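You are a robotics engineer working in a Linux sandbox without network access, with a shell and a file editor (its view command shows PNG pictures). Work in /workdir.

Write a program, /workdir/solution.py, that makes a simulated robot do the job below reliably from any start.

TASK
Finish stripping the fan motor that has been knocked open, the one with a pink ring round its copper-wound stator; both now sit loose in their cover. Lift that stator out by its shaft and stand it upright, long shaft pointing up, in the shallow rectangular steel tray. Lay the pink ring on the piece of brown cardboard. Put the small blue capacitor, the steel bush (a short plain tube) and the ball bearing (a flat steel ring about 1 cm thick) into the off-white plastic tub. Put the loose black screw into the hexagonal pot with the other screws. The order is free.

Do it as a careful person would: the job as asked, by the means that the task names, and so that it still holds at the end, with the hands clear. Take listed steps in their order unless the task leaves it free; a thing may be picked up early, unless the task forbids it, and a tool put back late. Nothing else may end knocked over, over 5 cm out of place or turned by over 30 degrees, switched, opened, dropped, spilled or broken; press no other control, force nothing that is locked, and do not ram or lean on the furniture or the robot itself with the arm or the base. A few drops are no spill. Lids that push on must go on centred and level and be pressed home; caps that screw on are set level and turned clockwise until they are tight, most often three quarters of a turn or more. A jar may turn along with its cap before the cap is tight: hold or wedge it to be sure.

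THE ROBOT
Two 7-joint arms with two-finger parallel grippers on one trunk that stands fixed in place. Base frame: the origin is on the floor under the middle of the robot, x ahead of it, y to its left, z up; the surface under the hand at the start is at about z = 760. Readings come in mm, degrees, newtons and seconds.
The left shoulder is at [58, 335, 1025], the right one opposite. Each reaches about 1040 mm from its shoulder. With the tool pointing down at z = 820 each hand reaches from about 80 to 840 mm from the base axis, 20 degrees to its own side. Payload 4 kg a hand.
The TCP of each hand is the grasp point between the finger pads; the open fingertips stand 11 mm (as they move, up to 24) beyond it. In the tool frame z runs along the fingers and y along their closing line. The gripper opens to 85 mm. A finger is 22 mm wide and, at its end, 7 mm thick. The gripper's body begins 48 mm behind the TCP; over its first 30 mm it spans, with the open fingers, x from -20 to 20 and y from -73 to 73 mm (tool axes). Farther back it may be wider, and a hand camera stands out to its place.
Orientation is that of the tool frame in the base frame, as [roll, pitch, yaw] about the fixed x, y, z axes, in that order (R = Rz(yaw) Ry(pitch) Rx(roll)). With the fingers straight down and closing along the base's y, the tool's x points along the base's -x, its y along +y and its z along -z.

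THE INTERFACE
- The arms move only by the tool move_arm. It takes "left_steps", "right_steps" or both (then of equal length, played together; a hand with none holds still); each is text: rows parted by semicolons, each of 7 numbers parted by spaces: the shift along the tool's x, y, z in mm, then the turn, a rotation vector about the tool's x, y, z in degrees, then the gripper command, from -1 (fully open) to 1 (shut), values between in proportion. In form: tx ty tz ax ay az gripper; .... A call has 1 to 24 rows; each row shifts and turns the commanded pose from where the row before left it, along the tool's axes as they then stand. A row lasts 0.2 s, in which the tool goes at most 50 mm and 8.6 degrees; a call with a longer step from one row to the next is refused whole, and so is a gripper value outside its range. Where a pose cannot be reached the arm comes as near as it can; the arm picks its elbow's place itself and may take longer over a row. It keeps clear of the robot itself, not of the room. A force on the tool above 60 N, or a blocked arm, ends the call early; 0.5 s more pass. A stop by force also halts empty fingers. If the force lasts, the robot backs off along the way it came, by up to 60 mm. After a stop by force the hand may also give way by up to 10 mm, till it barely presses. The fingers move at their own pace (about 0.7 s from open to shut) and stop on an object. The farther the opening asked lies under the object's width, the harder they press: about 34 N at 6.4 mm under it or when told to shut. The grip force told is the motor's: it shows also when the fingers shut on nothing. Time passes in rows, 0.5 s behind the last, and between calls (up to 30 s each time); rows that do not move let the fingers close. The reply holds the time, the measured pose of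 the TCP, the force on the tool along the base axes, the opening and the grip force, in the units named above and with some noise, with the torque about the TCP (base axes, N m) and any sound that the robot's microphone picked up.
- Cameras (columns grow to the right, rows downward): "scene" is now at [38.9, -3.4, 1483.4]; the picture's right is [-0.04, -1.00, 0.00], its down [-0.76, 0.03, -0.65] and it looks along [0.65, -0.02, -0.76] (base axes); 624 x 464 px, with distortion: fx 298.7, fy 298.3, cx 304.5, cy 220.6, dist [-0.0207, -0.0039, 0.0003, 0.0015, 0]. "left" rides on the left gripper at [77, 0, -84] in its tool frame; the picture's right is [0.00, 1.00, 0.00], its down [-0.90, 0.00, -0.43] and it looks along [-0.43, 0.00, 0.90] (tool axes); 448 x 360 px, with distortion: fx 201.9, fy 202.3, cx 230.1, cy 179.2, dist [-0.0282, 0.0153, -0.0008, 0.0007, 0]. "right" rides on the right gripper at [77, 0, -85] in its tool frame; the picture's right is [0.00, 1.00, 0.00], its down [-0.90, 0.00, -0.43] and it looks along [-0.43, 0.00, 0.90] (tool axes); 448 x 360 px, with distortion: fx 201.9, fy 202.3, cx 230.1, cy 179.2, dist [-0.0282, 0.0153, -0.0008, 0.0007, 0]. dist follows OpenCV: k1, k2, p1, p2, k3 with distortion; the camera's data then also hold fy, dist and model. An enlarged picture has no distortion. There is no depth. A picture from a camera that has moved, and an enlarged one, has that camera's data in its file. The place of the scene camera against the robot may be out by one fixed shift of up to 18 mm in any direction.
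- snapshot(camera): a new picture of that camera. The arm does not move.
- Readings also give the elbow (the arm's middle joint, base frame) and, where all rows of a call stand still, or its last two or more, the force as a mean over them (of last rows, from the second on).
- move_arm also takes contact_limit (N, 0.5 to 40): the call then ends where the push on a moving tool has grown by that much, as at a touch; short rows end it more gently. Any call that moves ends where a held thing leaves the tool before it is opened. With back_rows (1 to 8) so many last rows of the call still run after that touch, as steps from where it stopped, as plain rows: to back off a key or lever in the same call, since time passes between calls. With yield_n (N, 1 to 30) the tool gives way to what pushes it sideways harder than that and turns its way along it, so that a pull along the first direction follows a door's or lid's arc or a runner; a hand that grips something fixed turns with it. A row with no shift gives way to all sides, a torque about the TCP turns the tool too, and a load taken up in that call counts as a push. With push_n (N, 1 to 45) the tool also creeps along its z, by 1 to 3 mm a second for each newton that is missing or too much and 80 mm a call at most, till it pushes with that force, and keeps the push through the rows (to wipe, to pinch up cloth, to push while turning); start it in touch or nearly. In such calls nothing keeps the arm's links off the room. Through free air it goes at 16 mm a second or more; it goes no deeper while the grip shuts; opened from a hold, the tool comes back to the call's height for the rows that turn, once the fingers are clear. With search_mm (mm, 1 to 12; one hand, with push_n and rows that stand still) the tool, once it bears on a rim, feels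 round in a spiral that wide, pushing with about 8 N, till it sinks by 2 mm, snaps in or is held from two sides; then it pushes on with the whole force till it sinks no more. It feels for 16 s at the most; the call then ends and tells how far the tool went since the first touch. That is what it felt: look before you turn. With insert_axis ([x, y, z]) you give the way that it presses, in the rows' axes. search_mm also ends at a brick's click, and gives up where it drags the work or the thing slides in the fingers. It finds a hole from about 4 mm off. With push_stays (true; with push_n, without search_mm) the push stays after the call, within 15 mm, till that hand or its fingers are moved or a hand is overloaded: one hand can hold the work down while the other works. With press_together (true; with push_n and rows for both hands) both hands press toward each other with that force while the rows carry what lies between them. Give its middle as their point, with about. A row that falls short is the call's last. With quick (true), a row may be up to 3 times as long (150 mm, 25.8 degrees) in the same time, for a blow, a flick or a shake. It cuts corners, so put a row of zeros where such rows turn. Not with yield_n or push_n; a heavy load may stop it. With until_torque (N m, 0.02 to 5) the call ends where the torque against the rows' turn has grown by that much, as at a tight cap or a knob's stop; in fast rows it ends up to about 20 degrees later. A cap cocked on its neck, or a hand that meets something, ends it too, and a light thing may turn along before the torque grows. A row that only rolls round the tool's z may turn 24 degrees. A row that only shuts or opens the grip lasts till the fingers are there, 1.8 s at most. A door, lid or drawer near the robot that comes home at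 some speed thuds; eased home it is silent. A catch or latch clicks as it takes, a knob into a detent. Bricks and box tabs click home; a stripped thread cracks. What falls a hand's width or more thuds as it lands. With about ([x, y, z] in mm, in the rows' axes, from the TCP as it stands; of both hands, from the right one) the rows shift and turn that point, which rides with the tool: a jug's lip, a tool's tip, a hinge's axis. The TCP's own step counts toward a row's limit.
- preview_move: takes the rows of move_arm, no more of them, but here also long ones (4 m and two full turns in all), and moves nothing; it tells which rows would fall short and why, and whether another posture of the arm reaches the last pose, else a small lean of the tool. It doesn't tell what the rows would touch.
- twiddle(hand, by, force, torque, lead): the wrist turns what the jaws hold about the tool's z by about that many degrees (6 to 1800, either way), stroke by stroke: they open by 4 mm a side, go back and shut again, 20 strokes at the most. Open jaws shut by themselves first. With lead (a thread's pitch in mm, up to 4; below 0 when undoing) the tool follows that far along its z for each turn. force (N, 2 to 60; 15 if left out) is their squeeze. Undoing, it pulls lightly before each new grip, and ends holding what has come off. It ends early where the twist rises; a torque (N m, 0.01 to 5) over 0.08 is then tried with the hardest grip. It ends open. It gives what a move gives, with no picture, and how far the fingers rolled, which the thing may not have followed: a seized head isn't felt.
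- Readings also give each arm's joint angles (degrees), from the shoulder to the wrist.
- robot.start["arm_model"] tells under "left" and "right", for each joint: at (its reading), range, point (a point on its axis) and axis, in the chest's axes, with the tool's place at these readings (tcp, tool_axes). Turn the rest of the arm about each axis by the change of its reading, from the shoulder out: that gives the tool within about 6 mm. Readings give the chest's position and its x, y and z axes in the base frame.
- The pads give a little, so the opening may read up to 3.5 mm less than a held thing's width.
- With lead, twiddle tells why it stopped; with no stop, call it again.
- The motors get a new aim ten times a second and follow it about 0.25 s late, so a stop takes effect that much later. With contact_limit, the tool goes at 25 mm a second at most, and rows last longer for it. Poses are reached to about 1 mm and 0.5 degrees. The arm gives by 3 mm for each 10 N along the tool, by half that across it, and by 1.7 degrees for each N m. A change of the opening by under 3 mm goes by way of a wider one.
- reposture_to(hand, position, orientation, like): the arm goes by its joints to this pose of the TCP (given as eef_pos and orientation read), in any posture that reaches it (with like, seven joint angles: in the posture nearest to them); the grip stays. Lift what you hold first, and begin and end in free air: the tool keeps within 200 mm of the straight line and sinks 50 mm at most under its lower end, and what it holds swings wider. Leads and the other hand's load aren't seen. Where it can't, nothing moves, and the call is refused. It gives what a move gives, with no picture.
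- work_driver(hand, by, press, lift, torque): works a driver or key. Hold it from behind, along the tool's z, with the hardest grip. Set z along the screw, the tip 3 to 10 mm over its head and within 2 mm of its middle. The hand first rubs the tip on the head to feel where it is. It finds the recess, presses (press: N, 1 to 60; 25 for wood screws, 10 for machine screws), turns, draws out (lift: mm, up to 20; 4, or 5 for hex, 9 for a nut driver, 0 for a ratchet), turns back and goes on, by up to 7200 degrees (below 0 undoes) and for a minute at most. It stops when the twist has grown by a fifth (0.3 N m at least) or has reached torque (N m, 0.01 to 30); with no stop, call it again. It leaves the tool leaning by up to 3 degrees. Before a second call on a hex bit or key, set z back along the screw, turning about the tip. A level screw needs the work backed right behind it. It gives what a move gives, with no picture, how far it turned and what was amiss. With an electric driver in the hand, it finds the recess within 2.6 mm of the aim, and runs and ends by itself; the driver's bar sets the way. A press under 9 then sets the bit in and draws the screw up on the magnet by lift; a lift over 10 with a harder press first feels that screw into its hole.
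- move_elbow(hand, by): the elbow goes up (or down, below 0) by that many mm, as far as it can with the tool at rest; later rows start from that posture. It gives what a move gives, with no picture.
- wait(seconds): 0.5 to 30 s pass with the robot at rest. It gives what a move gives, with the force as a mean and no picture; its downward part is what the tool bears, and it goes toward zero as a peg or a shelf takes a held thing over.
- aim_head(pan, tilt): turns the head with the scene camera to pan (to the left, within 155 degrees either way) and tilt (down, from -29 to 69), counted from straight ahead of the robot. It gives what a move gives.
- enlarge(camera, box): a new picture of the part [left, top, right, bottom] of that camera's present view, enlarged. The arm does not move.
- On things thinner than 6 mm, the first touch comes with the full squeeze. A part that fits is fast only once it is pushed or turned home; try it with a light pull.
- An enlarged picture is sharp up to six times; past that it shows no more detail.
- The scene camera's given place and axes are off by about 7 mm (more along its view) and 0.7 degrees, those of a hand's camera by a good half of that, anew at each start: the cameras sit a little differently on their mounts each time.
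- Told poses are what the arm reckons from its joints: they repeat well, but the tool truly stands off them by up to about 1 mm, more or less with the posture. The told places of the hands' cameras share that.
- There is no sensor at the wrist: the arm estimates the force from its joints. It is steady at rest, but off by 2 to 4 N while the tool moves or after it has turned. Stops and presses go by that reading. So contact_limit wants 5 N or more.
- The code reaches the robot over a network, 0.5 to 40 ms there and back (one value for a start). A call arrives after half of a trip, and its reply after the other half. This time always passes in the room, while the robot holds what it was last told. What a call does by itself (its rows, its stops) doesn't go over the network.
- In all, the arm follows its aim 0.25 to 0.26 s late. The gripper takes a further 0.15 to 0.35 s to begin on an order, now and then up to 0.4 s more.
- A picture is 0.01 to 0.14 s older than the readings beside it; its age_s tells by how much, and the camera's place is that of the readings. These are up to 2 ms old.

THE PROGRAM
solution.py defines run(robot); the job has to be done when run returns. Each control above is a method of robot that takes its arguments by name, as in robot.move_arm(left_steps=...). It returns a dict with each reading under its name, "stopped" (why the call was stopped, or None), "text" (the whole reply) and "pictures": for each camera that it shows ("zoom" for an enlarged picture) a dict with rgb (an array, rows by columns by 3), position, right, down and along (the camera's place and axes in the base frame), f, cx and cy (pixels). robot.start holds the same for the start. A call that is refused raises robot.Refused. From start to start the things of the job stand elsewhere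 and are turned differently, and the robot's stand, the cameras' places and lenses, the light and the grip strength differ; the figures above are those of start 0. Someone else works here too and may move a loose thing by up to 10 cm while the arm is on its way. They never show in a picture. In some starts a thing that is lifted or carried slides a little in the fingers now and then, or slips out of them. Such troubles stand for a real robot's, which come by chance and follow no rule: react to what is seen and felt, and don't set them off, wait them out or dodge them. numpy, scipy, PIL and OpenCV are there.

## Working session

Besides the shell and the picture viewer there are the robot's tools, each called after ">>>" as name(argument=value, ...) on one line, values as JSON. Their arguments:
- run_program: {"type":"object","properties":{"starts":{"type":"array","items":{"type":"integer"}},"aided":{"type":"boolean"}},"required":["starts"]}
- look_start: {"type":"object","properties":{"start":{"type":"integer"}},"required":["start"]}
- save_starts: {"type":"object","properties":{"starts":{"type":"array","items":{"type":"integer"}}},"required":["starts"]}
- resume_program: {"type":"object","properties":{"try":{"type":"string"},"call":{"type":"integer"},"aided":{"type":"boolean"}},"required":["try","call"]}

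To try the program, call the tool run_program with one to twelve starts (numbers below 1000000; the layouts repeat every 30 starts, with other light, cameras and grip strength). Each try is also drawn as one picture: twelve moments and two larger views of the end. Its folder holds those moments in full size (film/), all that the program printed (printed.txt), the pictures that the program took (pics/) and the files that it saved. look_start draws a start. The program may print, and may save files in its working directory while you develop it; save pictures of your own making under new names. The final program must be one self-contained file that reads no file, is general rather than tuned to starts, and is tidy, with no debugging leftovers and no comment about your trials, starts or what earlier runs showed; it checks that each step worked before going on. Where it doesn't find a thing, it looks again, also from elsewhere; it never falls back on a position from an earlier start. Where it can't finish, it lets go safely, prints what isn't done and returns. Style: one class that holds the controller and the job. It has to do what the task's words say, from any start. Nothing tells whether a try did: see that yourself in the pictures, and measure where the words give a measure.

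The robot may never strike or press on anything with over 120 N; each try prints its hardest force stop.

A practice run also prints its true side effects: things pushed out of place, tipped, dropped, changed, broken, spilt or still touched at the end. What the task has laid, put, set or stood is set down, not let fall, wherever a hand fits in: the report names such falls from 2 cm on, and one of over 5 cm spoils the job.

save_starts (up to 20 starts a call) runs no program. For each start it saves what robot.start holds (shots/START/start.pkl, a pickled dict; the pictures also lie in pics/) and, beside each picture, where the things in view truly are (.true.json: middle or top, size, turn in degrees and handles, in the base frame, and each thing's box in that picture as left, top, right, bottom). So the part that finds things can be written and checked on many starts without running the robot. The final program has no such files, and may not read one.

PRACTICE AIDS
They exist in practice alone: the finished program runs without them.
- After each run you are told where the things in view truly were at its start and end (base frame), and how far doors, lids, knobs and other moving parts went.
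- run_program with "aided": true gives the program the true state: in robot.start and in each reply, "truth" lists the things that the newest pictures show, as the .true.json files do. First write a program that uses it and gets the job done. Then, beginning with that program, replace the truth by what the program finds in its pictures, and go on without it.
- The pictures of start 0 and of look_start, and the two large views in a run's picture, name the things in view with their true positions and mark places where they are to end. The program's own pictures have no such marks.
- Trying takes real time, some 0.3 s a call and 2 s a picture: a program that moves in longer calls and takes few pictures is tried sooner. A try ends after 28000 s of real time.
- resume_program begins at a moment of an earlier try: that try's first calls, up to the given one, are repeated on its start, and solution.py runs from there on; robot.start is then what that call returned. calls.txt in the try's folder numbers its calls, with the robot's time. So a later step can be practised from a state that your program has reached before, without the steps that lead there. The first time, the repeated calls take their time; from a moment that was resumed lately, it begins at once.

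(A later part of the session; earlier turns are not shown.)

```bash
        def arrived():
            here, facing = self.pose(hand)
            return norm(here - top) < 8 and norm(spin_between(facing, axes)) < 4

        top = at(tcp, max(tcp[2], TRAVEL))
        joints, elbow = posture(hand, top, axes, swivel or 30)
        self.rise(hand)
        twist = abs(joints[6] - self.now[hand + '_joint angles'][6])
        if not swivel and max(twist, norm(spin_between(self.aim[hand][1], axes))) < 125:
            self.move(hand, top, axes, speed=245)
        if swivel or not arrived() or norm(elbow - self.now[hand + '_elbow']) > 260:
            if not self.reposture(hand, top, axes, joints):
                self.move(hand, top, axes)
        if not arrived():
            raise RuntimeError(f'the {hand} hand did not get where it was sent')
        if tcp[2] < top[2] - 1:
            self.move(hand, tcp, axes)

    def park(self, *hands):
        for hand in hands:
            rest = np.array([380.0, 580.0 * SIDE[hand], TRAVEL + 100])
            if norm(self.pose(hand)[0] - rest) > 10:
                self.travel(hand, rest, pointing(20 * SIDE[hand], 0), swivel=25)

    def let_go(self):
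        """Set down whatever is still held right where it is, open the fingers and lift the hands."""
        for hand in sorted(SIDE, key=self.width):
            if hand in self.load:
                name, foot = self.load.pop(hand)
                tcp, axes = self.pose(hand)
                self.place[name] = tcp + axes @ foot
                if self.width(hand) > 3:
                    with suppress(RuntimeError):
                        self.move(hand, at(tcp, BENCH + FINGERTIP), speed=20, feel=True)
            if self.opening[hand] == 0:
                self.grip(self.width(hand) + 8, hand)
        for hand in SIDE:
            self.rise(hand)

    # Seeing.

    def enlarge(self, camera, low, high):
        """A part of a camera's view, in log colour against the bare bench."""
        shot = self.robot.enlarge(camera=camera, box=[int(side) for side in (*low, *high)])['pictures']['zoom']
        bench = bench_colour(shot['rgb'])
        self.tints[camera].append(bench - bench[1])
        colour = np.log(shot['rgb'] + 6.0) - bench[1] - np.median(self.tints[camera], 0)
        return remounted(as_picture(shot)._replace(colour=colour.astype(np.float32)), self.mount[camera])

    def photograph(self, hand, centre, radius):
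        """Take a picture of a round patch with a hand's camera and blank out the fingers."""
        (tcp, axes), lens = self.pose(hand), self.lens[hand]
        pixels = project(lens, (centre + circle(radius) - tcp) @ axes)
        size = np.array(lens.colour.shape[1::-1])
        self.view = self.enlarge(hand, np.clip(pixels.min(0), 0, size - 40), np.clip(pixels.max(0), 40, size))
        for corners in hand_boxes(self.width(hand))[:6]:
            hull = cv2.convexHull(project(self.view, tcp + corners @ axes.T).astype(np.int32))
            cv2.fillConvexPoly(self.view.colour, hull, (np.nan,) * 3)
        return self.view

    def survey(self):
        """Picture the whole bench in six parts from the head, with the arms out of the way."""
        self.park(*SIDE)
        if not self.overview:
            self.now = self.robot.aim_head(pan=0, tilt=50)
        whole = as_picture(self.robot.snapshot(camera='scene')['pictures']['scene'])
        corners = at(AREA[0], BENCH) + at(AREA[1], 0) * list(product((-1.05, 1.05), (-1.05, 1.05), [0]))
        pixels = np.clip(project(whole, corners), 3, np.array(whole.colour.shape[1::-1]) - 3)
        step = np.ptp(pixels, axis=0) / (3, 2)
        lows = pixels.min(0) + step * list(product(range(3), range(2)))
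        return [self.enlarge('scene', low - 3, low + step + 3) for low in lows]

    def sight_pose(self, hand, place, axes, ray, height=TRAVEL):
        """The pose at a height from which the hand's camera sees place along ray."""
        camera = axes @ self.lens[hand].position
        return place - camera + ray * (height + camera[2] - place[2]) / ray[2], axes

    def hover(self, hand, place, slant=0, skew=0):
        """Bring the hand's camera over a place, as steeply as reach allows; tell whether it can get there."""
        heading = azimuth(hand, place) + skew
        for angle in range(slant, 48, 4):
            ray = pointing(heading, angle)[:, 2]
            tcp, axes = self.sight_pose(hand, place, pointing(heading, angle + 12), ray)
            if posture(hand, tcp, axes) and posture(hand, tcp + 20 * axes[:, 0], axes):
                self.travel(hand, tcp, axes)
                return True
        return False

    def barred(self, name):
        """Circles in which a loose part is not to be looked for."""
        taken = [other for other in ('tub', 'pot', 'stator') if name in PARTS and other in self.place]
        return [(self.place[other], 55) for other in taken]

    def look(self, hand, name, place):
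        """Look down on a place and follow a thing near it until it lies still under the camera."""
        for _ in range(4):
            if not self.hover(hand, at(place, FORMS[name][0].z), slant=20 * (name == 'ring')):
                break
            view = self.photograph(hand, at(place, FORMS[name][0].z), max(FORMS[name][0].size) / 2 + 125)
            found = find([view], FORMS[name], place, 115, self.barred(name))
            if found.score > SURE and apart(found.place, place) < 15:
                self.place[name] = found.place
                return found
            if found.score < LIKELY or apart(found.place, place) < 15:
                break
            place = found.place
        return None

    def hints(self, name):
        """Where to look: the last known place, what has changed on the bench, then all round."""
        last = self.place[name]
        yield last
        pictures = self.survey()
        for views in ([changes(*pair) for pair in zip(self.overview, pictures)], pictures):
            found = find(views, FORMS[name], *AREA, self.barred(name))
            if found.score > LIKELY:
                yield found.place
        grid = plane(at(AREA[0], BENCH) - [110, 0, 0], (1, 3), 170).reshape(-1, 3)
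        yield from sorted(grid, key=lambda place: apart(place, last))

    def locate(self, hand, name):
        for place in self.hints(name):
            found = SIDE[hand] * place[1] > -250 and self.look(hand, name, place)
            if found:
                return found
        raise LookupError(f'the {name} is nowhere to be seen')

    def glance(self, hand, known, reach):
        """Find a known thing once more without moving, though the hand may hide half of it."""
        view = self.photograph(hand, known.place, max(known.form.size) / 2 + reach + 20)
        return find([view], [known.form], known.place, reach, unseen=.7)

    def confirm(self, hand, name, known):
        found = self.glance(hand, known, 15)
        if found.score < LIKELY - .05 or apart(found.place, known.place) > 5:
            raise RuntimeError(f'the {name} is no longer where it was')
        return found

    def calibrate(self, hand):
        """Find how the hand's camera sits on its mount, from four views of the ring."""
        centre = at(self.locate(hand, 'ring').place, RING_SEATED)
        pictures = [self.view]
        for skew, tilt, aside, height in ((-60, 12, -.3, 0), (0, 0, 0, 80), (60, 12, .3, 0)):
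            axes = pointing(azimuth(hand, centre) + skew, tilt)
            ray = axes @ ([aside, -.33, 1] @ self.lens[hand].axes)
            self.travel(hand, *self.sight_pose(hand, centre, axes, ray, TRAVEL + height))
            pictures.append(self.photograph(hand, centre, 115))
        self.mount[hand], self.place['cover'] = fit_mount(pictures, centre)

    def contents(self, hand, vessel):
        """A vessel, and a picture of what lies in it."""
        found, (radius, height) = self.locate(hand, vessel), INSIDE[vessel]
        points = plane(at(found.place, BENCH + height), (radius, radius), 1)
        colour = sample([self.view], points)
        colour[apart(points, found.place) > radius] = np.nan
        return found, colour

    def sight_stator(self):
        """The top of the stator's shaft, and its axis."""
        coils = self.locate('left', 'stator')
        shaft = find([self.view], FORMS['shaft'], coils.place, 10)
        if shaft.score > SURE and apart(shaft.place, coils.place) < 4:
            return shaft.place, UP
        heights = [shaft.form._replace(z=shaft.form.z + rise) for rise in (-20, 0, 20, 40)]
        coil_rays, shaft_rays = [], []
        for skew in (-45, 45):
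            self.hover('left', coils.place, slant=16, skew=skew)
            view = self.photograph('left', coils.place, 150)
            coil_rays.append((view.position, find([view], FORMS['stator'], coils.place, 30).place))
            shaft_rays.append((view.position, find([view], heights, coils.place, 65).place))
        top = crossing(shaft_rays)
        return top, unit(top - crossing(coil_rays))

    # Planning.

    def crowding(self, points, *ignored):
        """How far points come within a safe distance of the known things, summed over those."""
        gaps = [np.maximum(apart(points, self.place[name]) - radius, 5 * (points[..., 2] - BENCH - height))
                for name, (radius, height) in BULK.items() if name not in ignored]
        return sum(max(12 - gap.min(), 0) for gap in gaps)

    def choose_grip(self, hand, options, *ignored):
        """The best of some (cost, tcp, axes, opening) that is in reach and has room round the hand."""
        def cost(option):
            own, tcp, axes, opening = option
            points = tcp + hand_boxes(opening, 4).reshape(-1, 3) @ axes.T
            under = sample([self.view], (points * [1, 1, 0] + (BENCH + 10) * UP)[None])[0]
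            clutter = (under.min(1) < -.8) & (points[:, 2] < BENCH + 30)
            return own + 3 * self.crowding(points, *ignored) + .5 * clutter.sum()

        options = [option for option in options
                   if all(posture(hand, option[1] + lift * UP, option[2]) for lift in (0, 120))]
        if not options:
            raise RuntimeError('there is no grip within reach')
        return min(options, key=cost)[1:]

    def plan_pinch(self, hand, name, part):
        """A grip on a small part from above: across it if there is room, else end to end."""
        ahead, form = azimuth(hand, part.place), part.form
        ways = [(0, ahead + skew, form.size[0]) for skew in range(-90, 90, 15)]
        if form.period:
            ways = [(25 * (quarter % 2) + abs(skew), part.yaw + 90 * quarter + skew, form.size[1 - quarter % 2])
                    for quarter in range(4) for skew in (-15, 0, 15)]
        middle = part.place if form.period else at(part.place, (BENCH + form.z) / 2)
        options = []
        for (cost, heading, width), tilt in product(ways, (0, 7, 14, 22, 30, -10, -20)):
            axes, twist = pointing(heading, tilt), abs(wrap(heading - ahead))
            height = max(BENCH + 1.2, form.z - 13) + abs(axes[2]) @ abs(TOE)
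            tcp = middle + axes[:, 2] * (height - middle[2]) / axes[2, 2]
            if twist < 110:
                options.append((cost + .5 * abs(tilt) + .04 * twist, tcp, axes, width + 14))
        return self.choose_grip(hand, options, name)

    def plan_landing(self, target, tilt):
        """The pose that sets the load on target; off its middle only where the shoulder needs that."""
        name, foot = self.load['left']
        if name == 'stator':
            lengthwise = turn('z', target.yaw)[:, 0]
            spots = [(abs(off) / 6, at(target.place, TRAY_FLOOR) + off * lengthwise) for off in range(-28, 29, 14)]
        else:
            inward = -outward('left', target.place)
            spots = [(off ** 2 / 60, at(target.place, CARDBOARD_TOP) + off * inward) for off in range(0, 41, 10)]
        options = []
        for (cost, spot), skew in product(spots, range(-50, 11, 5)):
            axes = pointing(azimuth('left', spot) + skew, tilt)
            tcp = spot - axes @ foot
            over = tcp + 50 * UP
            if posture('left', over, axes) and posture('left', tcp, axes):
                torque = shoulder_torque(over, axes, easiest_swivel(over, axes), MASS[name], spot)
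                cost += torque + 10 * max(torque - EASY_TORQUE, 0) + 50 * max(torque - FULL_TORQUE, 0)
                cost += self.crowding(tcp + hand_boxes(30, 3) @ axes.T, name, 'tray', 'shaft')
                bends = [abs(posture('left', over - back * outward('left', over), axes, swivel)[0][5])
                         for back in (0, 90) for swivel in (30, 45, 60)]
                options.append((cost + .4 * max(15 - min(bends), 0), tcp, axes))     # a straight wrist whirls
        if not options:
            raise RuntimeError(f'the place for the {name} is out of reach')
        return min(options, key=lambda option: option[0])[1:]

    def plan_route(self, tcp, axes):
        """A halt short of the landing pose, such that the load goes round things rather than over them."""
        (name, foot), (start, facing) = self.load['left'], self.aim['left']
        own = ('stator', 'shaft') if name == 'stator' else ('ring',)
        underside = foot + circle(BULK[name][0]) @ axes
        body = np.vstack([*hand_boxes(15, 3), underside])
        lowest = max(BENCH + 62 - (axes @ foot)[2], start[2] + 24)
        options = []
        for back, angle, lift in product((180, 230), range(-60, 61, 15), (0, 25, 50)):
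            halt = at(tcp - back * turn('z', angle) @ outward('left', tcp), lowest + lift)
            shares = np.linspace(0, 1, 10)
            poses = [(at(start + share * (halt - start), halt[2]),
                      facing @ spin(share * spin_between(facing, axes))) for share in shares]
            poses += [(at(halt + share * (tcp - halt), halt[2]), axes) for share in shares]
            swept = np.array([where + body @ way.T for where, way in poses])
            shadow = swept[:, -len(underside):] * [1, 1, 0]
            cost = 5 * self.crowding(swept, *own) + self.crowding(shadow, *own, 'tray', 'cover', 'ring')
            if posture('left', halt, axes):
                options.append((cost + .5 * lift + .1 * (apart(start, halt) + back + abs(angle)), halt))
        return min(options, key=lambda option: option[0])[1]

    # The small parts.

    def close_on(self, hand, name, foot, width, slack):
        self.grip(0, hand)
        if abs(self.width(hand) - width) > slack:
            raise RuntimeError(f'the fingers did not close on the {name}')
        tcp, axes = self.pose(hand)
        self.load[hand] = name, (foot - tcp) @ axes

    def pick(self, hand, name):
        part = self.locate(hand, name)
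        tcp, axes, opening = self.plan_pinch(hand, name, part)
        self.grip(opening, hand)
        self.move(hand, tcp + 120 * UP, axes)
        self.confirm(hand, name, part)
        self.move(hand, tcp - 38 * axes[:, 2], axes, speed=120)
        tcp = tcp + (self.confirm(hand, name, part).place - part.place) / 2
        if self.move(hand, tcp, speed=25, feel=True):
            if self.pose(hand)[0][2] > tcp[2] + 3:
                raise RuntimeError(f'the fingers met something beside the {name}')
            self.shift(hand, UP)
        self.close_on(hand, name, part.place, opening - 14, 6)

    def deliver(self, hand, name, target):
        """Lower the held part into its vessel as far as the hand fits, and release it there."""
        vessel, skew, tilt = PARTS[name]
        axes = pointing(azimuth(hand, target.place) + skew, tilt)
        inward, width = axes[:, 2], self.width(hand)
        self.move(hand, at(self.aim[hand][0], target.place[2] + 52), speed=100)
        self.move(hand, target.place - 55 * inward, axes, speed=150)
        try:
            self.confirm(hand, vessel, target)
        except RuntimeError:
            target = self.locate(hand, vessel)
            self.travel(hand, target.place - 55 * inward, axes)
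        depth = 43 - .73 * width if vessel == 'tub' else 12
        self.move(hand, target.place - 24 * inward, speed=60)
        if self.move(hand, target.place + depth * inward, speed=15, feel=True):
            self.shift(hand, -(7 if vessel == 'tub' else 2) * inward)
        self.grip(width + 5, hand)
        if self.width(hand) < width + 3.5:      # the knuckles press on the vessel
            self.grip(width - 4, hand)
            self.shift(hand, -8 * inward)
            self.grip(width + 5, hand)
        del self.load[hand]
        self.place[name] = target.place
        self.move(hand, target.place - 55 * inward, speed=80)

    def stow(self, name):
        """Put a small part into its vessel; tell whether it is seen there afterwards."""
        vessel = PARTS[name][0]
        hand, idle = sorted(SIDE, key=lambda each: -SIDE[each] * (self.place[name] + self.place[vessel])[1])
        self.park(idle)
        self.grip(OPEN, hand)
        target, before = self.contents(hand, vessel)
        try:
            self.pick(hand, name)
            self.deliver(hand, name, target)
        except RuntimeError as trouble:
            print(f'{name}: {trouble}')
            self.let_go()
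        if apart(self.place[name], self.place[vessel]) > 70:
            return False
        self.rise(hand)
        self.grip(OPEN, hand)
        return unlike(before, self.contents(hand, vessel)[1]).sum() > 25

    # The stator and the ring.

    def ease_shoulder(self, tcp, axes):
        """Swing the left elbow out if the shoulder could not otherwise hold the load out at tcp."""
        (name, foot), here = self.load['left'], self.aim['left'][0]
        elbow = self.now['left_elbow']
        swivel = min(range(-90, 120, 3), key=lambda angle: norm(posture('left', here, axes, angle)[1] - elbow))
        if shoulder_torque(tcp, axes, swivel - 10, MASS[name], tcp + axes @ foot) < EASY_TORQUE:
            return
        for angle in np.arange(easiest_swivel(tcp, axes), swivel + 3, -15)[::-1]:
            joints = min(either_wrist(posture('left', here, axes, angle)[0]),
                         key=lambda angles: abs(angles - self.now['left_joint angles']).sum())
            if not self.reposture('left', here, axes, joints):
                self.move('left', here + 60 * UP, axes, speed=80)
                self.reposture('left', here + 60 * UP, axes, joints)
                self.move('left', here, axes, speed=80)

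    def check_ring_hold(self):
        """Make sure that the ring still hangs about level in the fingers."""
        tcp, axes = self.pose('left')
        top = tcp + axes @ self.load['left'][1] + RING_HEIGHT * UP
        view = self.photograph('left', top, 120)
        misses = abs(ring_misses(view, ring_line(view, top, slack=45), top))
        if len(misses) < 8 or np.percentile(misses, 80) > 22:
            raise RuntimeError('the ring droops in the fingers')

    def carry(self, goal, target, tilt):
        """Lift what the left hand holds, take it to the goal and set it down there."""
        name = self.load['left'][0]
        tcp, axes = self.plan_landing(target, tilt)
        halt = self.plan_route(tcp, axes)
        self.move('left', at(self.aim['left'][0], halt[2]), speed=40)
        self.move('left', halt, axes, speed=130)
        if name == 'ring':
            self.check_ring_hold()
        for _ in range(4):
            found = self.glance('left', target, 110)
            if found.score < LIKELY or apart(found.place, target.place) < 12:
                break
            target, self.place[goal] = found, found.place
            tcp, axes = self.plan_landing(target, tilt)
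        self.move('left', at(tcp - 90 * outward('left', tcp), halt[2]), axes, speed=100)
        self.ease_shoulder(tcp + 50 * UP, axes)
        self.move('left', tcp + 50 * UP, axes, speed=80)
        self.move('left', tcp + 32 * UP, axes, speed=50)
        if not self.move('left', tcp - 12 * UP, speed=10, feel=True):
            raise RuntimeError(f'the {name} did not touch down')
        del self.load['left']
        self.place[name] = target.place
        self.grip(self.width('left') + 18, 'left')
        self.shift('left', -70 * axes[:, 2] if name == 'stator' else 45 * UP, speed=80)
        self.shift('left', 30 * UP - 100 * outward('left', tcp))

    def move_stator(self):
        """Tell whether the stator stands upright in the tray; if not, take it there by its shaft."""
        self.park('right')
        self.grip(OPEN, 'left')
        tray = self.locate('left', 'tray')
        top, axis = self.sight_stator()
        foot, self.place['shaft'] = top - STATOR_HEIGHT * axis, top
        along, across, _ = abs((foot - tray.place) @ turn('z', tray.yaw))
        if along < 45 and across < 10 and lean(axis) < 3:
            return True
        options = []
        for skew in range(-95, 46, 20):
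            axes = leaning(axis) @ pointing(azimuth('left', top) + skew, 68)
            options.append((abs(skew + 35) / 4 + 100 * axes[2, 2], top - 30 * axis - 5 * axes[:, 2], axes, 50))
        tcp, axes, opening = self.choose_grip('left', options, 'stator', 'shaft')
        self.travel('left', tcp + 75 * axis, axes, swivel=55)
        self.confirm('left', 'stator', Found(1, top, 0, FORMS['shaft'][0]._replace(z=top[2])))
        self.grip(opening, 'left')
        if self.move('left', tcp, speed=25, feel=True):
            raise RuntimeError('the fingers met something beside the shaft')
        self.close_on('left', 'stator', foot, 15, 4)
        self.carry('tray', tray, 68)
        return False

    def unseat_ring(self, top):
        """Too little of the seated ring shows for one hand, so both lift it onto the cover's rim."""
        self.hover('left', top + [0, 330, 0])
        self.grip(OPEN, 'right')
        shift = self.locate('right', 'ring').place - top
        if apart(shift, 0 * shift) > 6:
            raise RuntimeError('the ring is no longer where it was')
        grips = {}
        for hand, middle in (('right', top + shift), ('left', top)):
            axes = pointing(-90 * SIDE[hand], 25)
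            toe = at(middle, COVER_TOP + 1) + RING_RADIUS * axes[:, 1] + [0, 5 * SIDE[hand], 0]
            grips[hand] = toe - axes @ TOE, axes
            self.travel(hand, grips[hand][0] + 60 * UP, axes)

        def both(aside, up, **manner):
            return self.move_together({hand: (tcp + [0, aside, up], axes)
                                       for hand, (tcp, axes) in grips.items()}, **manner)

        self.grip(28, *SIDE)
        both(0, 15, speed=80)
        if both(0, 0, speed=20, feel=True) and self.pose('left')[0][2] > grips['left'][0][2] + 3:
            raise RuntimeError('the fingers met something beside the ring')
        self.grip(0, *SIDE)
        for hand in SIDE:
            self.close_on(hand, 'ring', top, 11, 3)
        both(0, 24, speed=25)
        both(45, 24, speed=50)
        both(45, 16, speed=15)
        self.load.clear()
        self.place['ring'] = top + [0, 45, 0]
        self.grip(28, *SIDE)
        both(45, 80, speed=100)

    def move_ring(self):
        """Tell whether the ring lies on the cardboard; if not, bring it a step nearer to that."""
        self.park('right')
        self.grip(OPEN, 'left')
        if apart(self.place['stator'], self.place['ring']) < 60:
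            raise LookupError('the stator is still in the way')
        cardboard = self.locate('left', 'cardboard')
        ring = self.locate('left', 'ring')
        top, axis = fit_ring(self.view, ring.place)
        if apart(top, cardboard.place) < 46 and top[2] < CARDBOARD_TOP + RING_HEIGHT + 6 and lean(axis) < 5:
            return True
        if abs(top[2] - RING_SEATED) < 5 and lean(axis) < 5 and apart(top, self.place['cover']) < 110:
            self.place['cover'] = ring.place
            self.unseat_ring(ring.place)
            return False
        tilt = np.interp(apart(cardboard.place, SHOULDER['left']), (780, 950), (42, 58))
        foot, options = top - RING_HEIGHT * axis, []
        for skew in range(-110, 91, 10):
            level = pointing(azimuth('left', top) + skew, tilt)
            reach = RING_RADIUS * level[:, 1] - level[:, 1] + 9 * unit(at(level[:, 2], 0)) + 2.5 * UP - level @ TOE
            options.append((abs(skew + 40) / 5, foot + leaning(axis) @ reach, leaning(axis) @ level, 30))
        tcp, axes, opening = self.choose_grip('left', options, 'ring')
        self.grip(opening, 'left')
        self.travel('left', tcp + 60 * axis, axes, swivel=55)
        if lean(axis) < 5:
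            self.confirm('left', 'ring', ring._replace(place=top, form=ring.form._replace(z=top[2])))
        self.move('left', tcp + 30 * axis, axes)
        if self.move('left', tcp, speed=20, feel=True) and self.pose('left')[0][2] > tcp[2] + 3:
            raise RuntimeError('the fingers met something beside the ring')
        self.close_on('left', 'ring', foot, 12, 4)
        self.carry('cardboard', cardboard, tilt)
        return False

    # The whole.

    def get_bearings(self):
        """Find everything roughly from the head, and calibrate all three cameras on the ring."""
        self.overview = self.survey()
        rough = self.place['ring'] = find(self.overview, FORMS['ring'][:1], *AREA).place
        for hand in SIDE:
            self.park(*SIDE)
            self.mount[hand] = np.zeros(6)
            self.grip(OPEN, hand)
            self.calibrate(hand)
        self.mount['scene'][:3] = self.overview[0].axes @ (self.place['cover'] - rough)
        self.overview = [remounted(picture, self.mount['scene']) for picture in self.overview]
        self.place['stator'] = self.place['shaft'] = self.place['cover']
        for name in ('tub', 'pot', 'tray', 'cardboard', *PARTS):
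            self.place[name] = find(self.overview, FORMS[name], *AREA, self.barred(name)).place
        return True

    def persist(self, step, *arguments):
        """Repeat a step until it sees its work done; tell whether it did."""
        for _ in range(TRIES):
            try:
                if step(*arguments):
                    return True
            except (RuntimeError, LookupError, self.robot.Refused) as trouble:
                print(trouble)
                with suppress(RuntimeError, self.robot.Refused):
                    self.let_go()
                if isinstance(trouble, LookupError):
                    break
        return False

    def run(self):
        if not self.persist(self.get_bearings):
            print('Not done: anything, as the motor with the pink ring was not found.')
            return
        done = {f'{name} into the {PARTS[name][0]}': self.persist(self.stow, name) for name in PARTS}
        placed = self.persist(self.move_stator)
        done['ring onto the cardboard'] = self.persist(self.move_ring)
        done['stator into the tray'] = placed and self.persist(self.move_stator)
        with suppress(RuntimeError, self.robot.Refused):
            self.park(*SIDE)
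        missing = [task for task, finished in done.items() if not finished]
        print('Not done: ' + ', '.join(missing) + '.' if missing else 'Done.')


def run(robot):
    Job(robot).run()
E
python3 - <<'E'
s=open('/workdir/dev/vision.py').read()
s=s.replace("from itertools import product","from contextlib import suppress\nfrom itertools import product")
s=s.replace('''    return least_squares(misses, np.r_[np.zeros(6), centre[:2]], loss='soft_l1', f_scale=2).x[:6]''','''    fit = least_squares(misses, np.r_[np.zeros(6), centre[:2]], loss='soft_l1', f_scale=2).x
    return fit[:6], at(fit[6:], centre[2])''').replace("that makes its views of the seated ring agree.","that makes its views of the ring agree, and the ring's place.")
open('/workdir/dev/vision.py','w').write(s)
s=open('/workdir/dev/ev_hand.py').read()
s=s.replace("at(A[0]['truth']['ring']['c'],805))","at(A[0]['truth']['ring']['c'],805))[0]")
open('/workdir/dev/ev_hand.py','w').write(s)
E
cat > dev/hooks.py <<'E'


# ======== development hooks (never part of the final file) ========
import pickle, time, sys, traceback
np.set_printoptions(precision=1,suppress=True,linewidth=200)
NAMES=dict(stator='burnt fan stator',tray='parts tray',ring='old fan rotor ring',cardboard='cardboard piece',capacitor='old capacitor',tub='plastic tub',bush='steel bush',bearing='ball bearing',screw='thick cover screw',pot='hexagonal pot',cover='rewound fan bottom cover')
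OUT=open('trace.txt','w'); TR={}; LOG=[]; J=[]; _print=print
def note(*a): _print('%6.1f'%(J[0].now['clock'] if J else 0),*a,file=OUT,flush=True)
def print(*a): note('PRINT',*a); _print('%.0f'%J[0].now['clock'],*[str(x)[:75] for x in a])
def callers(): return [f.name for f in traceback.extract_stack() if hasattr(Job,f.name) and f.name not in('run','persist','move','move_together','enlarge','photograph')]
class Spy:
    def __init__(s,robot): s._r=robot; s.start=robot.start; s.Refused=robot.Refused
    def __getattr__(s,name):
        def call(**k):
            try: rep=getattr(s._r,name)(**k)
            except s.Refused as e: note('REFUSED',name,e); raise
            held=[v[0] for v in J[0].load.values()]
            for t in rep.get('truth') or []:
                for key,n in NAMES.items():
                    if t['name']==n and not (key=='tray' and 'top' not in t):
                        c=np.array(t.get('centre',t.get('top')))
                        if key in TR and norm(c-TR[key]['c'])>3: note('HELD' if key in held else 'MOVED',key,TR[key]['c'],c,'tilt',t.get('tilt'),*[('in hand',(c-J[0].pose(h)[0])@J[0].pose(h)[1]) for h,v in J[0].load.items() if v[0]==key])
                        TR[key]=dict(t,c=c)
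            if name=='enlarge':
                LOG.append(dict(pic=rep['pictures']['zoom'],cam=k['camera'],label=callers(),truth=dict(TR),mount=J[0].mount[k['camera']].copy(),finds=[],now={a:v for a,v in J[0].now.items() if a not in('pictures','truth','text','arm_model')}))
            elif 'clock' in rep:
                J[0].now=rep
                for h in SIDE:
                    if h+'_steps' in k or k.get('hand')==h: note('   ',name[:6],'/'.join(callers()[-2:]),h[0],rep[h+'_eef_pos'],'F',rep[h+'_contact_force'],'w',rep[h+'_width'],rep[h+'_grip_force'],'q',np.round(rep[h+'_joint angles']).astype(int),'Ez %.0f'%rep[h+'_elbow'][2],('STOP '+rep['stopped'][:80]) if rep['stopped'] else '',*['SHORT' for a in rep if 'out of reach' in a])
            return rep
        return call
_find=find
def find(pictures,forms,centre,reach,barred=(),unseen=3):
    f=_find(pictures,forms,centre,reach,barred,unseen); k=[n for n in FORMS if any(g.size==f.form.size for g in FORMS[n])][0]; t=TR.get('stator' if k=='shaft' else k)
    note('FIND',k,callers()[-1],'#%d'%(len(LOG)-1),'score %.2f'%f.score,f.place,'yaw %.0f'%f.yaw,f.form.size,'off %.1f'%apart(f.place,at(centre,0)),*(('err',(f.place-t['c'])[:2]) if t else ()))
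    LOG[-1]['finds'].append((k,f.score,f.place,f.yaw,np.array(centre),reach)); return f
def traced(name,show=lambda r:r,owner=None):
    fn=getattr(owner,name) if owner else globals()[name]
    def g(*a,**k):
        t=time.process_time(); r=fn(*a,**k); note(name.upper(),show(r),'%.1fs'%(time.process_time()-t)); return r
    setattr(owner,name,g) if owner else globals().__setitem__(name,g)
def ht(r): return (r[0],Rotation.from_matrix(r[1]).as_euler('xyz',degrees=True),*r[2:])
traced('fit_mount',lambda r:(np.round(r[0],2).tolist(),r[1],r[1]-TR['ring']['c'] if TR else '')); traced('fit_ring',lambda r:(r[0],'lean %.1f'%lean(r[1])))
traced('unlike',lambda r:int(r.sum()))
for n in('choose_grip','plan_landing'): traced(n,ht,Job)
traced('plan_route',owner=Job); traced('sight_stator',lambda r:(r[0],'lean %.1f'%lean(r[1])),Job)
def script(j): j.run()
def run(robot):
    t=time.time(); j=Job(Spy(robot)); J.append(j)
    try: script(j)
    finally:
        for e in LOG: e['pic']=dict(e['pic'],rgb=cv2.imencode('.png',e['pic']['rgb'])[1])
        pickle.dump(LOG,open('log.pkl','wb')); _print('real %.0f'%(time.time()-t))
E
cat > dev/build.sh <<'E'
#!/bin/bash
# build.sh final | dev [extra.py]
cd /workdir
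if [ "$1" = final ]; then cat dev/vision.py dev/job.py > solution.py; else cat dev/vision.py dev/job.py dev/hooks.py $2 > solution.py; fi
python3 -m py_compile solution.py && rm -rf __pycache__ && wc -l solution.py
E
chmod +x dev/build.sh; dev/build.sh dev
cat > tmp/chk.py <<'E'
import sys; sys.path.insert(0,'dev')
import aided, vision, numpy as np
j=aided.Job.__new__(aided.Job); j.shoulder=vision.SHOULDER; j.links=(421.,314.6,309.5)
for h in('left','right'):
    p=np.array([600,50,900.]); R=vision.pointing(-20,40)
    print(np.abs(j.posture(h,p,R,50)[0]-vision.posture(h,p,R,50)[0]).max())
print(j.torque('left',p,R,j.posture('left',p,R,50)[1],1,p+10),vision.shoulder_torque(p,R,50,1,p+10))
E
python3 tmp/chk.py
```

```text
1052 solution.py
0.0
5.684341886080802e-14
21.84903248283757 21.849032482837572
```

```bash
cd /workdir; ls; ls dev runs; wc -l dev/*.py solution.py; cat dev/build.sh
```

```text
dev
pics
runs
shots
solution.py
start0
tmp
dev:
aided.py
base.py
build.sh
data.py
ev_decoy.py
ev_hand.py
ev_scene.py
hooks.py
job.py
kin.py
mont.py
p0.py
t1.py
t2.py
tab.py
terms.py
vision.py

runs:
002_start0
003_start0
004_start0
005_start0
006_start0
007_start0
008_start0
009_start0
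010_start0
011_start1
011_start10
011_start13
011_start17
011_start2
011_start3
   214 dev/aided.py
    77 dev/base.py
    14 dev/data.py
    22 dev/ev_decoy.py
    37 dev/ev_hand.py
    12 dev/ev_scene.py
    53 dev/hooks.py
   610 dev/job.py
    34 dev/kin.py
    11 dev/mont.py
    10 dev/p0.py
    28 dev/t1.py
    11 dev/t2.py
    20 dev/tab.py
    21 dev/terms.py
   389 dev/vision.py
  1052 solution.py
  2615 total
#!/bin/bash
# build.sh final | dev [extra.py]
cd /workdir
if [ "$1" = final ]; then cat dev/vision.py dev/job.py > solution.py; else cat dev/vision.py dev/job.py dev/hooks.py $2 > solution.py; fi
python3 -m py_compile solution.py && rm -rf __pycache__ && wc -l solution.py
```

```bash
cd /workdir; cat dev/vision.py
```

```text
"""Finish stripping the fan motor and sort its parts.

The head camera finds the things roughly. The hand cameras, calibrated on the pink ring, find them
exactly before each grip and check each result. Lengths are in mm and angles in degrees.
"""
from collections import namedtuple
from contextlib import suppress
from itertools import product

import cv2
import numpy as np
from numpy.linalg import norm
from scipy.ndimage import gaussian_filter1d
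from scipy.optimize import least_squares
from scipy.spatial.transform import Rotation

UP = np.array([0.0, 0.0, 1.0])

# The robot.
SIDE = {'left': 1, 'right': -1}
SHOULDER = {hand: np.array([60.0, 330.0 * side, 1025.0]) for hand, side in SIDE.items()}
UPPER_ARM, FOREARM, WRIST = 421.0, 314.6, 309.5
OPEN = 85.0
FINGERTIP = 23.7                            # how far the nearly shut fingers reach past the TCP
TOE = np.array([-11.0, 0.0, FINGERTIP])     # the lowest edge of the fingers when they point forward
EASY_TORQUE, FULL_TORQUE = 31.5, 33.3       # N m at the shoulder; not much more and the arm sinks

# The work.
BENCH = 760.0
AREA = (730, 20), (380, 650)                # the middle and half size of the bench within reach
TRAVEL = BENCH + 240                        # a hand passes over everything at this height
TRAY_FLOOR, CARDBOARD_TOP, COVER_TOP = BENCH + 4, BENCH + 5, BENCH + 36
RING_SEATED = BENCH + 45                    # the top of the ring while it sits in the cover
RING_RADIUS, RING_HEIGHT, STATOR_HEIGHT = 75.0, 25.0, 145.0
MASS = {'stator': 1.0, 'ring': 0.6}
BULK = {'cover': (100, 36), 'ring': (80, 45), 'stator': (68, 75), 'shaft': (15, 149), 'tub': (54, 87),
        'pot': (54, 40), 'tray': (110, 24), 'bearing': (18, 11), 'bush': (16, 20),
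        'capacitor': (18, 20)}              # radius and height of the things to keep clear of
INSIDE = {'tub': (42, 15), 'pot': (26, 28)}     # radius and height of what lies in a vessel
# Where each small part goes, and the hand's heading and tilt there, so that they come to lie apart.
PARTS = {'screw': ('pot', 0, 0), 'bearing': ('tub', 60, -17), 'bush': ('tub', -60, -17),
         'capacitor': ('tub', 0, 17)}

SURE, LIKELY = 0.5, 0.3                     # scores of a match
TRIES = 7


# ---------------------------------------------------------------------------------------- geometry

def at(xy, z):
    return np.array([xy[0], xy[1], z], float)


def apart(a, b):
    """Distance as seen from above."""
    return norm((a - b)[..., :2], axis=-1)


def unit(vector):
    return vector / norm(vector)


def wrap(angle):
    return (angle + 180) % 360 - 180


def ramp(value, none, full):
    return np.clip((value - none) / (full - none), 0, 1)


def turn(axes, angles):
    return Rotation.from_euler(axes, angles, degrees=True).as_matrix()


def spin(vector):
    return Rotation.from_rotvec(vector, degrees=True).as_matrix()


def spin_between(first, second):
    return Rotation.from_matrix(first.T @ second).as_rotvec(degrees=True)


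def pointing(heading, tilt):
    """Tool axes with the fingers raised by tilt from straight down toward heading, camera on top."""
    return turn('xyz', [180, -tilt, heading])


def leaning(axis):
    """The shortest turn that takes the vertical to axis."""
    return Rotation.align_vectors([axis], [UP])[0].as_matrix()


def lean(axis):
    return np.degrees(np.arccos(unit(axis)[2]))


def circle(radius, count=24):
    angles = np.linspace(0, 2 * np.pi, count, endpoint=False)
    return radius * np.c_[np.cos(angles), np.sin(angles), 0 * angles]


def outward(hand, place):
    return unit(at(place - SHOULDER[hand], 0))


def azimuth(hand, place):
    x, y, _ = outward(hand, place)
    return np.degrees(np.arctan2(y, x))


def crossing(rays):
    """The point nearest to some rays, each given by two of its points."""
    across = [np.eye(3) - np.outer(unit(end - start), unit(end - start)) for start, end in rays]
    return np.linalg.solve(sum(across), sum(matrix @ start for matrix, (start, _) in zip(across, rays)))


def posture(hand, tcp, axes, swivel=30):
    """Joint angles and elbow for a pose, with the elbow swung outward by swivel; None if out of reach."""
    shoulder, side, wrist = SHOULDER[hand], SIDE[hand], tcp - WRIST * axes[:, 2]
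    span, line = norm(wrist - shoulder), unit(wrist - shoulder)
    if not 255 < span < UPPER_ARM + FOREARM - 8:
        return None
    along = (UPPER_ARM ** 2 - FOREARM ** 2 + span ** 2) / (2 * span)
    bulge = spin(-side * swivel * line) @ unit(UP - line * line[2])
    elbow = shoulder + along * line + np.sqrt(UPPER_ARM ** 2 - along ** 2) * bulge
    upper, fore = unit(elbow - shoulder), unit(wrist - elbow)
    hinge = unit(np.cross(upper, fore))
    frames = (np.c_[np.cross(hinge, upper), hinge, upper],
              np.c_[np.cross(hinge, fore), hinge, fore].T @ axes * [-1, -1, 1])
    first, last = Rotation.from_matrix(frames).as_euler('ZYZ', degrees=True)
    joints = np.r_[first, np.degrees(np.arccos(upper @ fore)), last] * [-side, 1, side, 1, side, 1, side]
    return min(either_wrist(joints), key=lambda angles: max(abs(angles[4]), abs(angles[6]))), elbow


def either_wrist(joints):
    return joints, wrap(joints * [1, 1, 1, 1, 1, -1, 1] + [0, 0, 0, 0, 180, 0, 180])


def shoulder_torque(tcp, axes, swivel, mass, place):
    """N m with which the left shoulder holds up the arm and a mass at place."""
    elbow = posture('left', tcp, axes, swivel)[1]
    levers = np.array([elbow, tcp - WRIST * axes[:, 2], tcp, place]) - SHOULDER['left']
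    return 9.81e-3 * np.array([1.98, 1.98, 1.01, mass]) @ levers @ outward('left', elbow)


def easiest_swivel(tcp, axes):
    """The widest swing of the left elbow that keeps it well above the things on the bench."""
    return next((swivel for swivel in range(75, 30, -5) if posture('left', tcp, axes, swivel)[1][2] > 1085), 30)


def hand_boxes(opening, count=2):
    """Grids of points through the fingers, knuckles and links, then the camera bracket and the body."""
    half = opening / 2
    jaw = (((-11, half, -20), (11, half + 8, FINGERTIP)), ((-18, half - 10, -50), (18, half + 31, -20)),
           ((-20, 0, -80), (20, 68, -50)))
    corners = [np.multiply(ends, [1, side, 1]) for ends in jaw for side in (1, -1)]
    corners += [((-57, -20, -115), (95, 20, -77)), ((-40, -40, -220), (40, 40, -75))]
    return np.array([list(product(*np.linspace(*ends, count).T)) for ends in corners])


# ------------------------------------------------------------------------------------------ vision

def box(length, width, corner):
    """A rounded rectangle, as the signed distance to its outline."""
    def distance(x, y):
        x, y = abs(x) - length / 2 + corner, abs(y) - width / 2 + corner
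        return np.hypot(np.maximum(x, 0), np.maximum(y, 0)) + np.minimum(np.maximum(x, y), 0) - corner
    return distance


def hexagon(x, y):
    return np.maximum(abs(y), 0.866 * abs(x) + 0.5 * abs(y)) - 47


def screw_outline(x, y):
    return np.minimum(box(23, 5.5, 1)(x - 3, y), box(4, 10, 1)(x + 6.5, y))


Picture = namedtuple('Picture', 'colour position axes focal middle')
Form = namedtuple('Form', 'size z grain marks outline period')
Found = namedtuple('Found', 'score place yaw form')


def oblong(length, width, corner, height, grain, *marks):
    """How a thing looks from above: an outline at a height over the bench, matched at grain mm a pixel.

    A mark (cue, inner, outer, weight) expects a cue in a band of distances from the outline, or forbids
    it there if the weight is negative.
    """
    return Form((length, width), BENCH + height, grain, marks, box(length, width, corner), 180)


def disc(diameter, *rest):
    return oblong(diameter, diameter, diameter / 2, *rest)._replace(period=0)


def edge(distance, weight):
    return 'edge', distance, distance, weight


ALONE = ('bare', 9, 17, .3), ('dark', 9, 17, -.6)
FORMS = {
    'ring': [disc(160, height, 2, edge(0, .6), edge(-10, .6), ('pink', -9, -1, .5), ('dark', -9, -1, -1))
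             for height in (45, 27, 61)],
    'stator': [disc(90, 52, 1.5, ('copper', -12, -2, 1), ('copper', -25, -17, -1))],
    'shaft': [disc(14.4, 149, .4, edge(0, .6), edge(-3.3, 1), ('black', -8, -4.5, .7), ('black', -3, 0, -.7))],
    'cardboard': [oblong(200, 130, 1, 5, 3, edge(0, .7), ('brown', -65, -3, .7), ('brown', 4, 20, -1))],
    'tray': [oblong(213, 143, 14, 24, 3, edge(0, 1), ('bare', 8, 25, .5), ('brown', -25, 0, -1),
                    ('pink', -20, 10, -2))],
    'tub': [disc(106, 87, 2, edge(0, 1), ('cream', -25, -2, .7), ('dark', -10, -2, -.5))],
    'pot': [oblong(108, 94, 0, 40, 2, edge(0, .7), edge(-10, 1), ('dim', -47, -12, .6),
                   ('dark', -9, -1, -.3), ('cream', -9, -1, -.4))._replace(outline=hexagon, period=60)],
    'bearing': [disc(35, 11, 1, edge(0, .7), edge(-10, .9), ('dark', -6, -3, -.6), *ALONE)],
    'bush': [disc(32, 20, 1, edge(0, .5), edge(-3, .8), ('dark', -6, -3, .8), *ALONE),
             oblong(20, 32, 1, 16, 1, edge(0, 1), ('dim', -10, -1, .6), ('dull', -10, -1, 1),
                    ('bare', 8, 16, 2))],
    'capacitor': [oblong(33, 20, 3, 10, 1.2, ('blue', -10, -1, 1), ('blue', 4, 14, -2), *ALONE),
                  disc(20, 33, 1, edge(0, .7), ('blue', -10, -1, .7), ('blue', 3, 10, -3), *ALONE)],
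    'screw': [oblong(24, 10, 0, 4, .8, edge(0, 1.1), ('dim', -3, -1, 1), ('bare', 3, 11, 1.5),
                     ('dark', 3, 11, -3))._replace(outline=screw_outline, period=360)],
}


def project(picture, points):
    local = (points - picture.position) @ picture.axes.T
    pixels = local[..., :2] / np.maximum(local[..., 2:], 1) * picture.focal + picture.middle
    return pixels.astype(np.float32)


def remounted(picture, error):
    """The picture with its camera shifted and turned by error, in the camera's own axes."""
    return picture._replace(position=picture.position + error[:3] @ picture.axes,
                            axes=spin(error[3:6]) @ picture.axes)


def sample(pictures, points):
    """The colours at a grid of points; NaN where no picture shows them."""
    colour = np.full(points.shape, np.nan, np.float32)
    for picture in pictures:
        shown = cv2.remap(picture.colour, project(picture, points), None, cv2.INTER_LINEAR,
                          borderValue=(np.nan,) * 3)
        colour = np.where(np.isnan(colour), shown, colour)
    return colour


def plane(centre, steps, grain):
    x, y = np.mgrid[-steps[0]:steps[0] + 1, -steps[1]:steps[1] + 1] * grain
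    return centre + np.dstack([x, y, 0 * x])


def cues(colour):
    """Maps of how well each pixel shows each colour, and of the way that edges run through it."""
    light = colour.max(2)
    red, blue = colour[..., 0] - colour[..., 1], colour[..., 2] - colour[..., 1]

    def hue(its_red, its_blue, spread):
        return ramp(np.hypot(red - its_red, blue - its_blue), spread, spread / 2)

    xx = xy = yy = 0
    for layer in (light, 2 * red, 2 * blue):
        gx, gy = np.gradient(cv2.GaussianBlur(layer, (5, 5), .8))
        xx, xy, yy = xx + gx * gx, xy + gx * gy, yy + gy * gy
    energy, lit = xx + yy + .04 ** 2, ramp(light, -1.1, -.7)
    maps = dict(seen=1 + 0 * energy, straight=(xx - yy) / energy, slanted=2 * xy / energy,
                pink=hue(.32, .06, .26) * lit, brown=hue(.27, -.41, .22) * lit, blue=hue(-.26, .24, .28),
                cream=hue(.09, -.16, .16), copper=hue(.7, -.42, .5), dull=hue(.07, -.07, .35),
                dim=ramp(light, -.3, -.65), dark=ramp(light, -.6, -1), black=ramp(light, -1.6, -2.1),
                bare=hue(0, 0, .25) * ramp(light, -.9, -.5))
    return {name: np.nan_to_num(cue) for name, cue in maps.items()}


def scan(pictures, form, centre, reach, yaws, grain, unseen):
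    """The places within reach of centre, how well the form fits at each (1 at best), and at which yaw.

    Each mark that falls short costs its weight, and the part of the form that is out of sight costs unseen.
    """
    extent = (norm(form.size) if form.period else form.size[0]) / 2 + max(0, *(m[2] for m in form.marks))
    margin = int(extent / grain) + 3
    places = plane(at(centre, form.z), (np.ones(2) * reach / grain).astype(int) + margin, grain)
    maps, scores = cues(sample(pictures, places)), []

    def mean(cue, weights):
        return cv2.matchTemplate(cue, weights.astype(np.float32), cv2.TM_CCORR)

    for yaw in yaws:
        local = plane(0, (margin, margin), grain) @ turn('z', yaw)
        distance = form.outline(local[..., 0], local[..., 1])
        gx, gy = np.gradient(distance, grain)
        faults, whole = 0, 0
        for cue, inner, outer, weight in form.marks:
            band = np.exp(-(np.maximum(np.maximum(inner - distance, distance - outer), 0) / grain / .8) ** 2)
            band /= band.sum()
            if cue == 'edge':
                fault = (mean(maps['seen'], band) - mean(maps['straight'], band * (gx * gx - gy * gy))
                         - mean(maps['slanted'], band * 2 * gx * gy))
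            else:
                fault = mean(maps['seen'] - maps[cue] if weight > 0 else maps[cue], band)
            faults, whole = faults + (weight * fault) ** 2, whole + band / len(form.marks)
        seen = mean(maps['seen'], whole)
        scores.append(1 - np.hypot(np.sqrt(faults + .01) / np.maximum(seen, .1), unseen * (1 - seen)))
    return places[margin:-margin, margin:-margin], np.max(scores, 0), yaws[np.argmax(scores, 0)]


def find(pictures, forms, centre, reach, barred=(), unseen=3):
    """The best match of any form within reach of centre and outside the barred (centre, radius) circles."""
    matches = []
    for form in forms:
        step = np.degrees(6 * form.grain / norm(form.size))
        yaws = np.arange(0, form.period or 1, step)
        places, scores, yaws = scan(pictures, form, centre, reach, yaws, form.grain, unseen)
        for middle, radius in barred:
            scores[apart(places, middle) < radius] = -9
        best = np.unravel_index(scores.argmax(), scores.shape)
        yaws = yaws[best] + np.linspace(-step, step, 9 if form.period else 1)
        places, fine, yaws = scan(pictures, form, places[best], 5 * form.grain, yaws, form.grain / 2, 0)
        peak = np.maximum(fine - fine.max() + .04, 0)
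        place = np.tensordot(peak, places, 2) / peak.sum()
        matches.append(Found(scores[best], place, np.average(yaws, weights=peak), form))
    return max(matches, key=lambda match: match.score)


def ring_line(picture, centre, axis=UP, slack=25):
    """Pixels along the middle of the ring's pink top, sought within slack of where it is expected."""
    radii = RING_RADIUS + np.arange(-slack - 8, slack + 8, .25)
    points = centre + (circle(1, 90) @ leaning(axis).T)[:, None] * radii[:, None]
    colour = sample([picture], points)
    level = np.exp(colour[..., 0]) * (.3 + cues(colour)['pink'])
    slope = np.nan_to_num(gaussian_filter1d(level, 3, order=1))
    band = np.sqrt(np.maximum(slope[:, :-40], 0) * np.maximum(-slope[:, 40:], 0))
    clear = band.max(1) > .3 * np.percentile(band.max(1), 90)
    return project(picture, points[clear, band[clear].argmax(1) + 20])


def ring_misses(picture, pixels, centre, axis=UP):
    rays = np.c_[(pixels - picture.middle) / picture.focal, np.ones(len(pixels))] @ picture.axes
    offset = picture.position - centre
    return norm(offset - rays * (offset @ axis / (rays @ axis))[:, None], axis=1) - RING_RADIUS


def fit_ring(picture, centre):
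    """The middle of the ring's top and its axis, from a slanting view."""
    def misses(guess, pixels, stiffness):
        return np.r_[ring_misses(picture, pixels, guess[:3], at(guess[3:], 1)), stiffness * guess[3:]]

    fit = np.r_[centre, 0, 0]
    for slack in (25, 10, 4):
        pixels = ring_line(picture, fit[:3], at(fit[3:], 1), slack)
        fit = least_squares(misses, fit, args=(pixels, 3), loss='cauchy', f_scale=slack / 6, x_scale='jac').x
    if lean(at(fit[3:], 1)) < 3:
        fit = least_squares(misses, np.r_[fit[:3], 0, 0], args=(pixels, 1e4), loss='cauchy', x_scale='jac').x
    return fit[:3], unit(at(fit[3:], 1))


def fit_mount(pictures, centre):
    """The error in a hand camera's mounting that makes its views of the ring agree, and the ring's place."""
    lines = [ring_line(picture, centre) for picture in pictures]

    def misses(guess):
        views = [ring_misses(remounted(picture, guess), line, at(guess[6:], centre[2]))
                 for picture, line in zip(pictures, lines)]
        return np.concatenate(views + [.8 * guess[:3], 7 * guess[3:6]])

    fit = least_squares(misses, np.r_[np.zeros(6), centre[:2]], loss='soft_l1', f_scale=2).x
    return fit[:6], at(fit[6:], centre[2])


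def unlike(first, second):
    """Where two colour images of the same view differ, apart from their overall light."""
    change = np.nan_to_num(first - second)
    change = cv2.GaussianBlur(change - np.median(change, (0, 1)), (0, 0), 1.5)
    return abs(change).max(2) > .2


def bench_colour(rgb):
    pixels = cv2.blur(rgb, (5, 5)).reshape(-1, 3)
    level = pixels.min(1)
    return np.log(np.median(pixels[level >= .6 * np.percentile(level, 90)], 0) + 6)


def changes(old, new):
    """The new picture with all that is as in the old one painted as bare bench."""
    changed = cv2.dilate(unlike(old.colour, new.colour).astype(np.uint8), np.ones((7, 7), np.uint8))
    return new._replace(colour=new.colour * changed[..., None])


def as_picture(shot):
    return Picture(shot['rgb'], np.array(shot['position'], float),
                   np.array([shot['right'], shot['down'], shot['along']], float), shot['f'],
                   np.array([shot['cx'], shot['cy']]))
```

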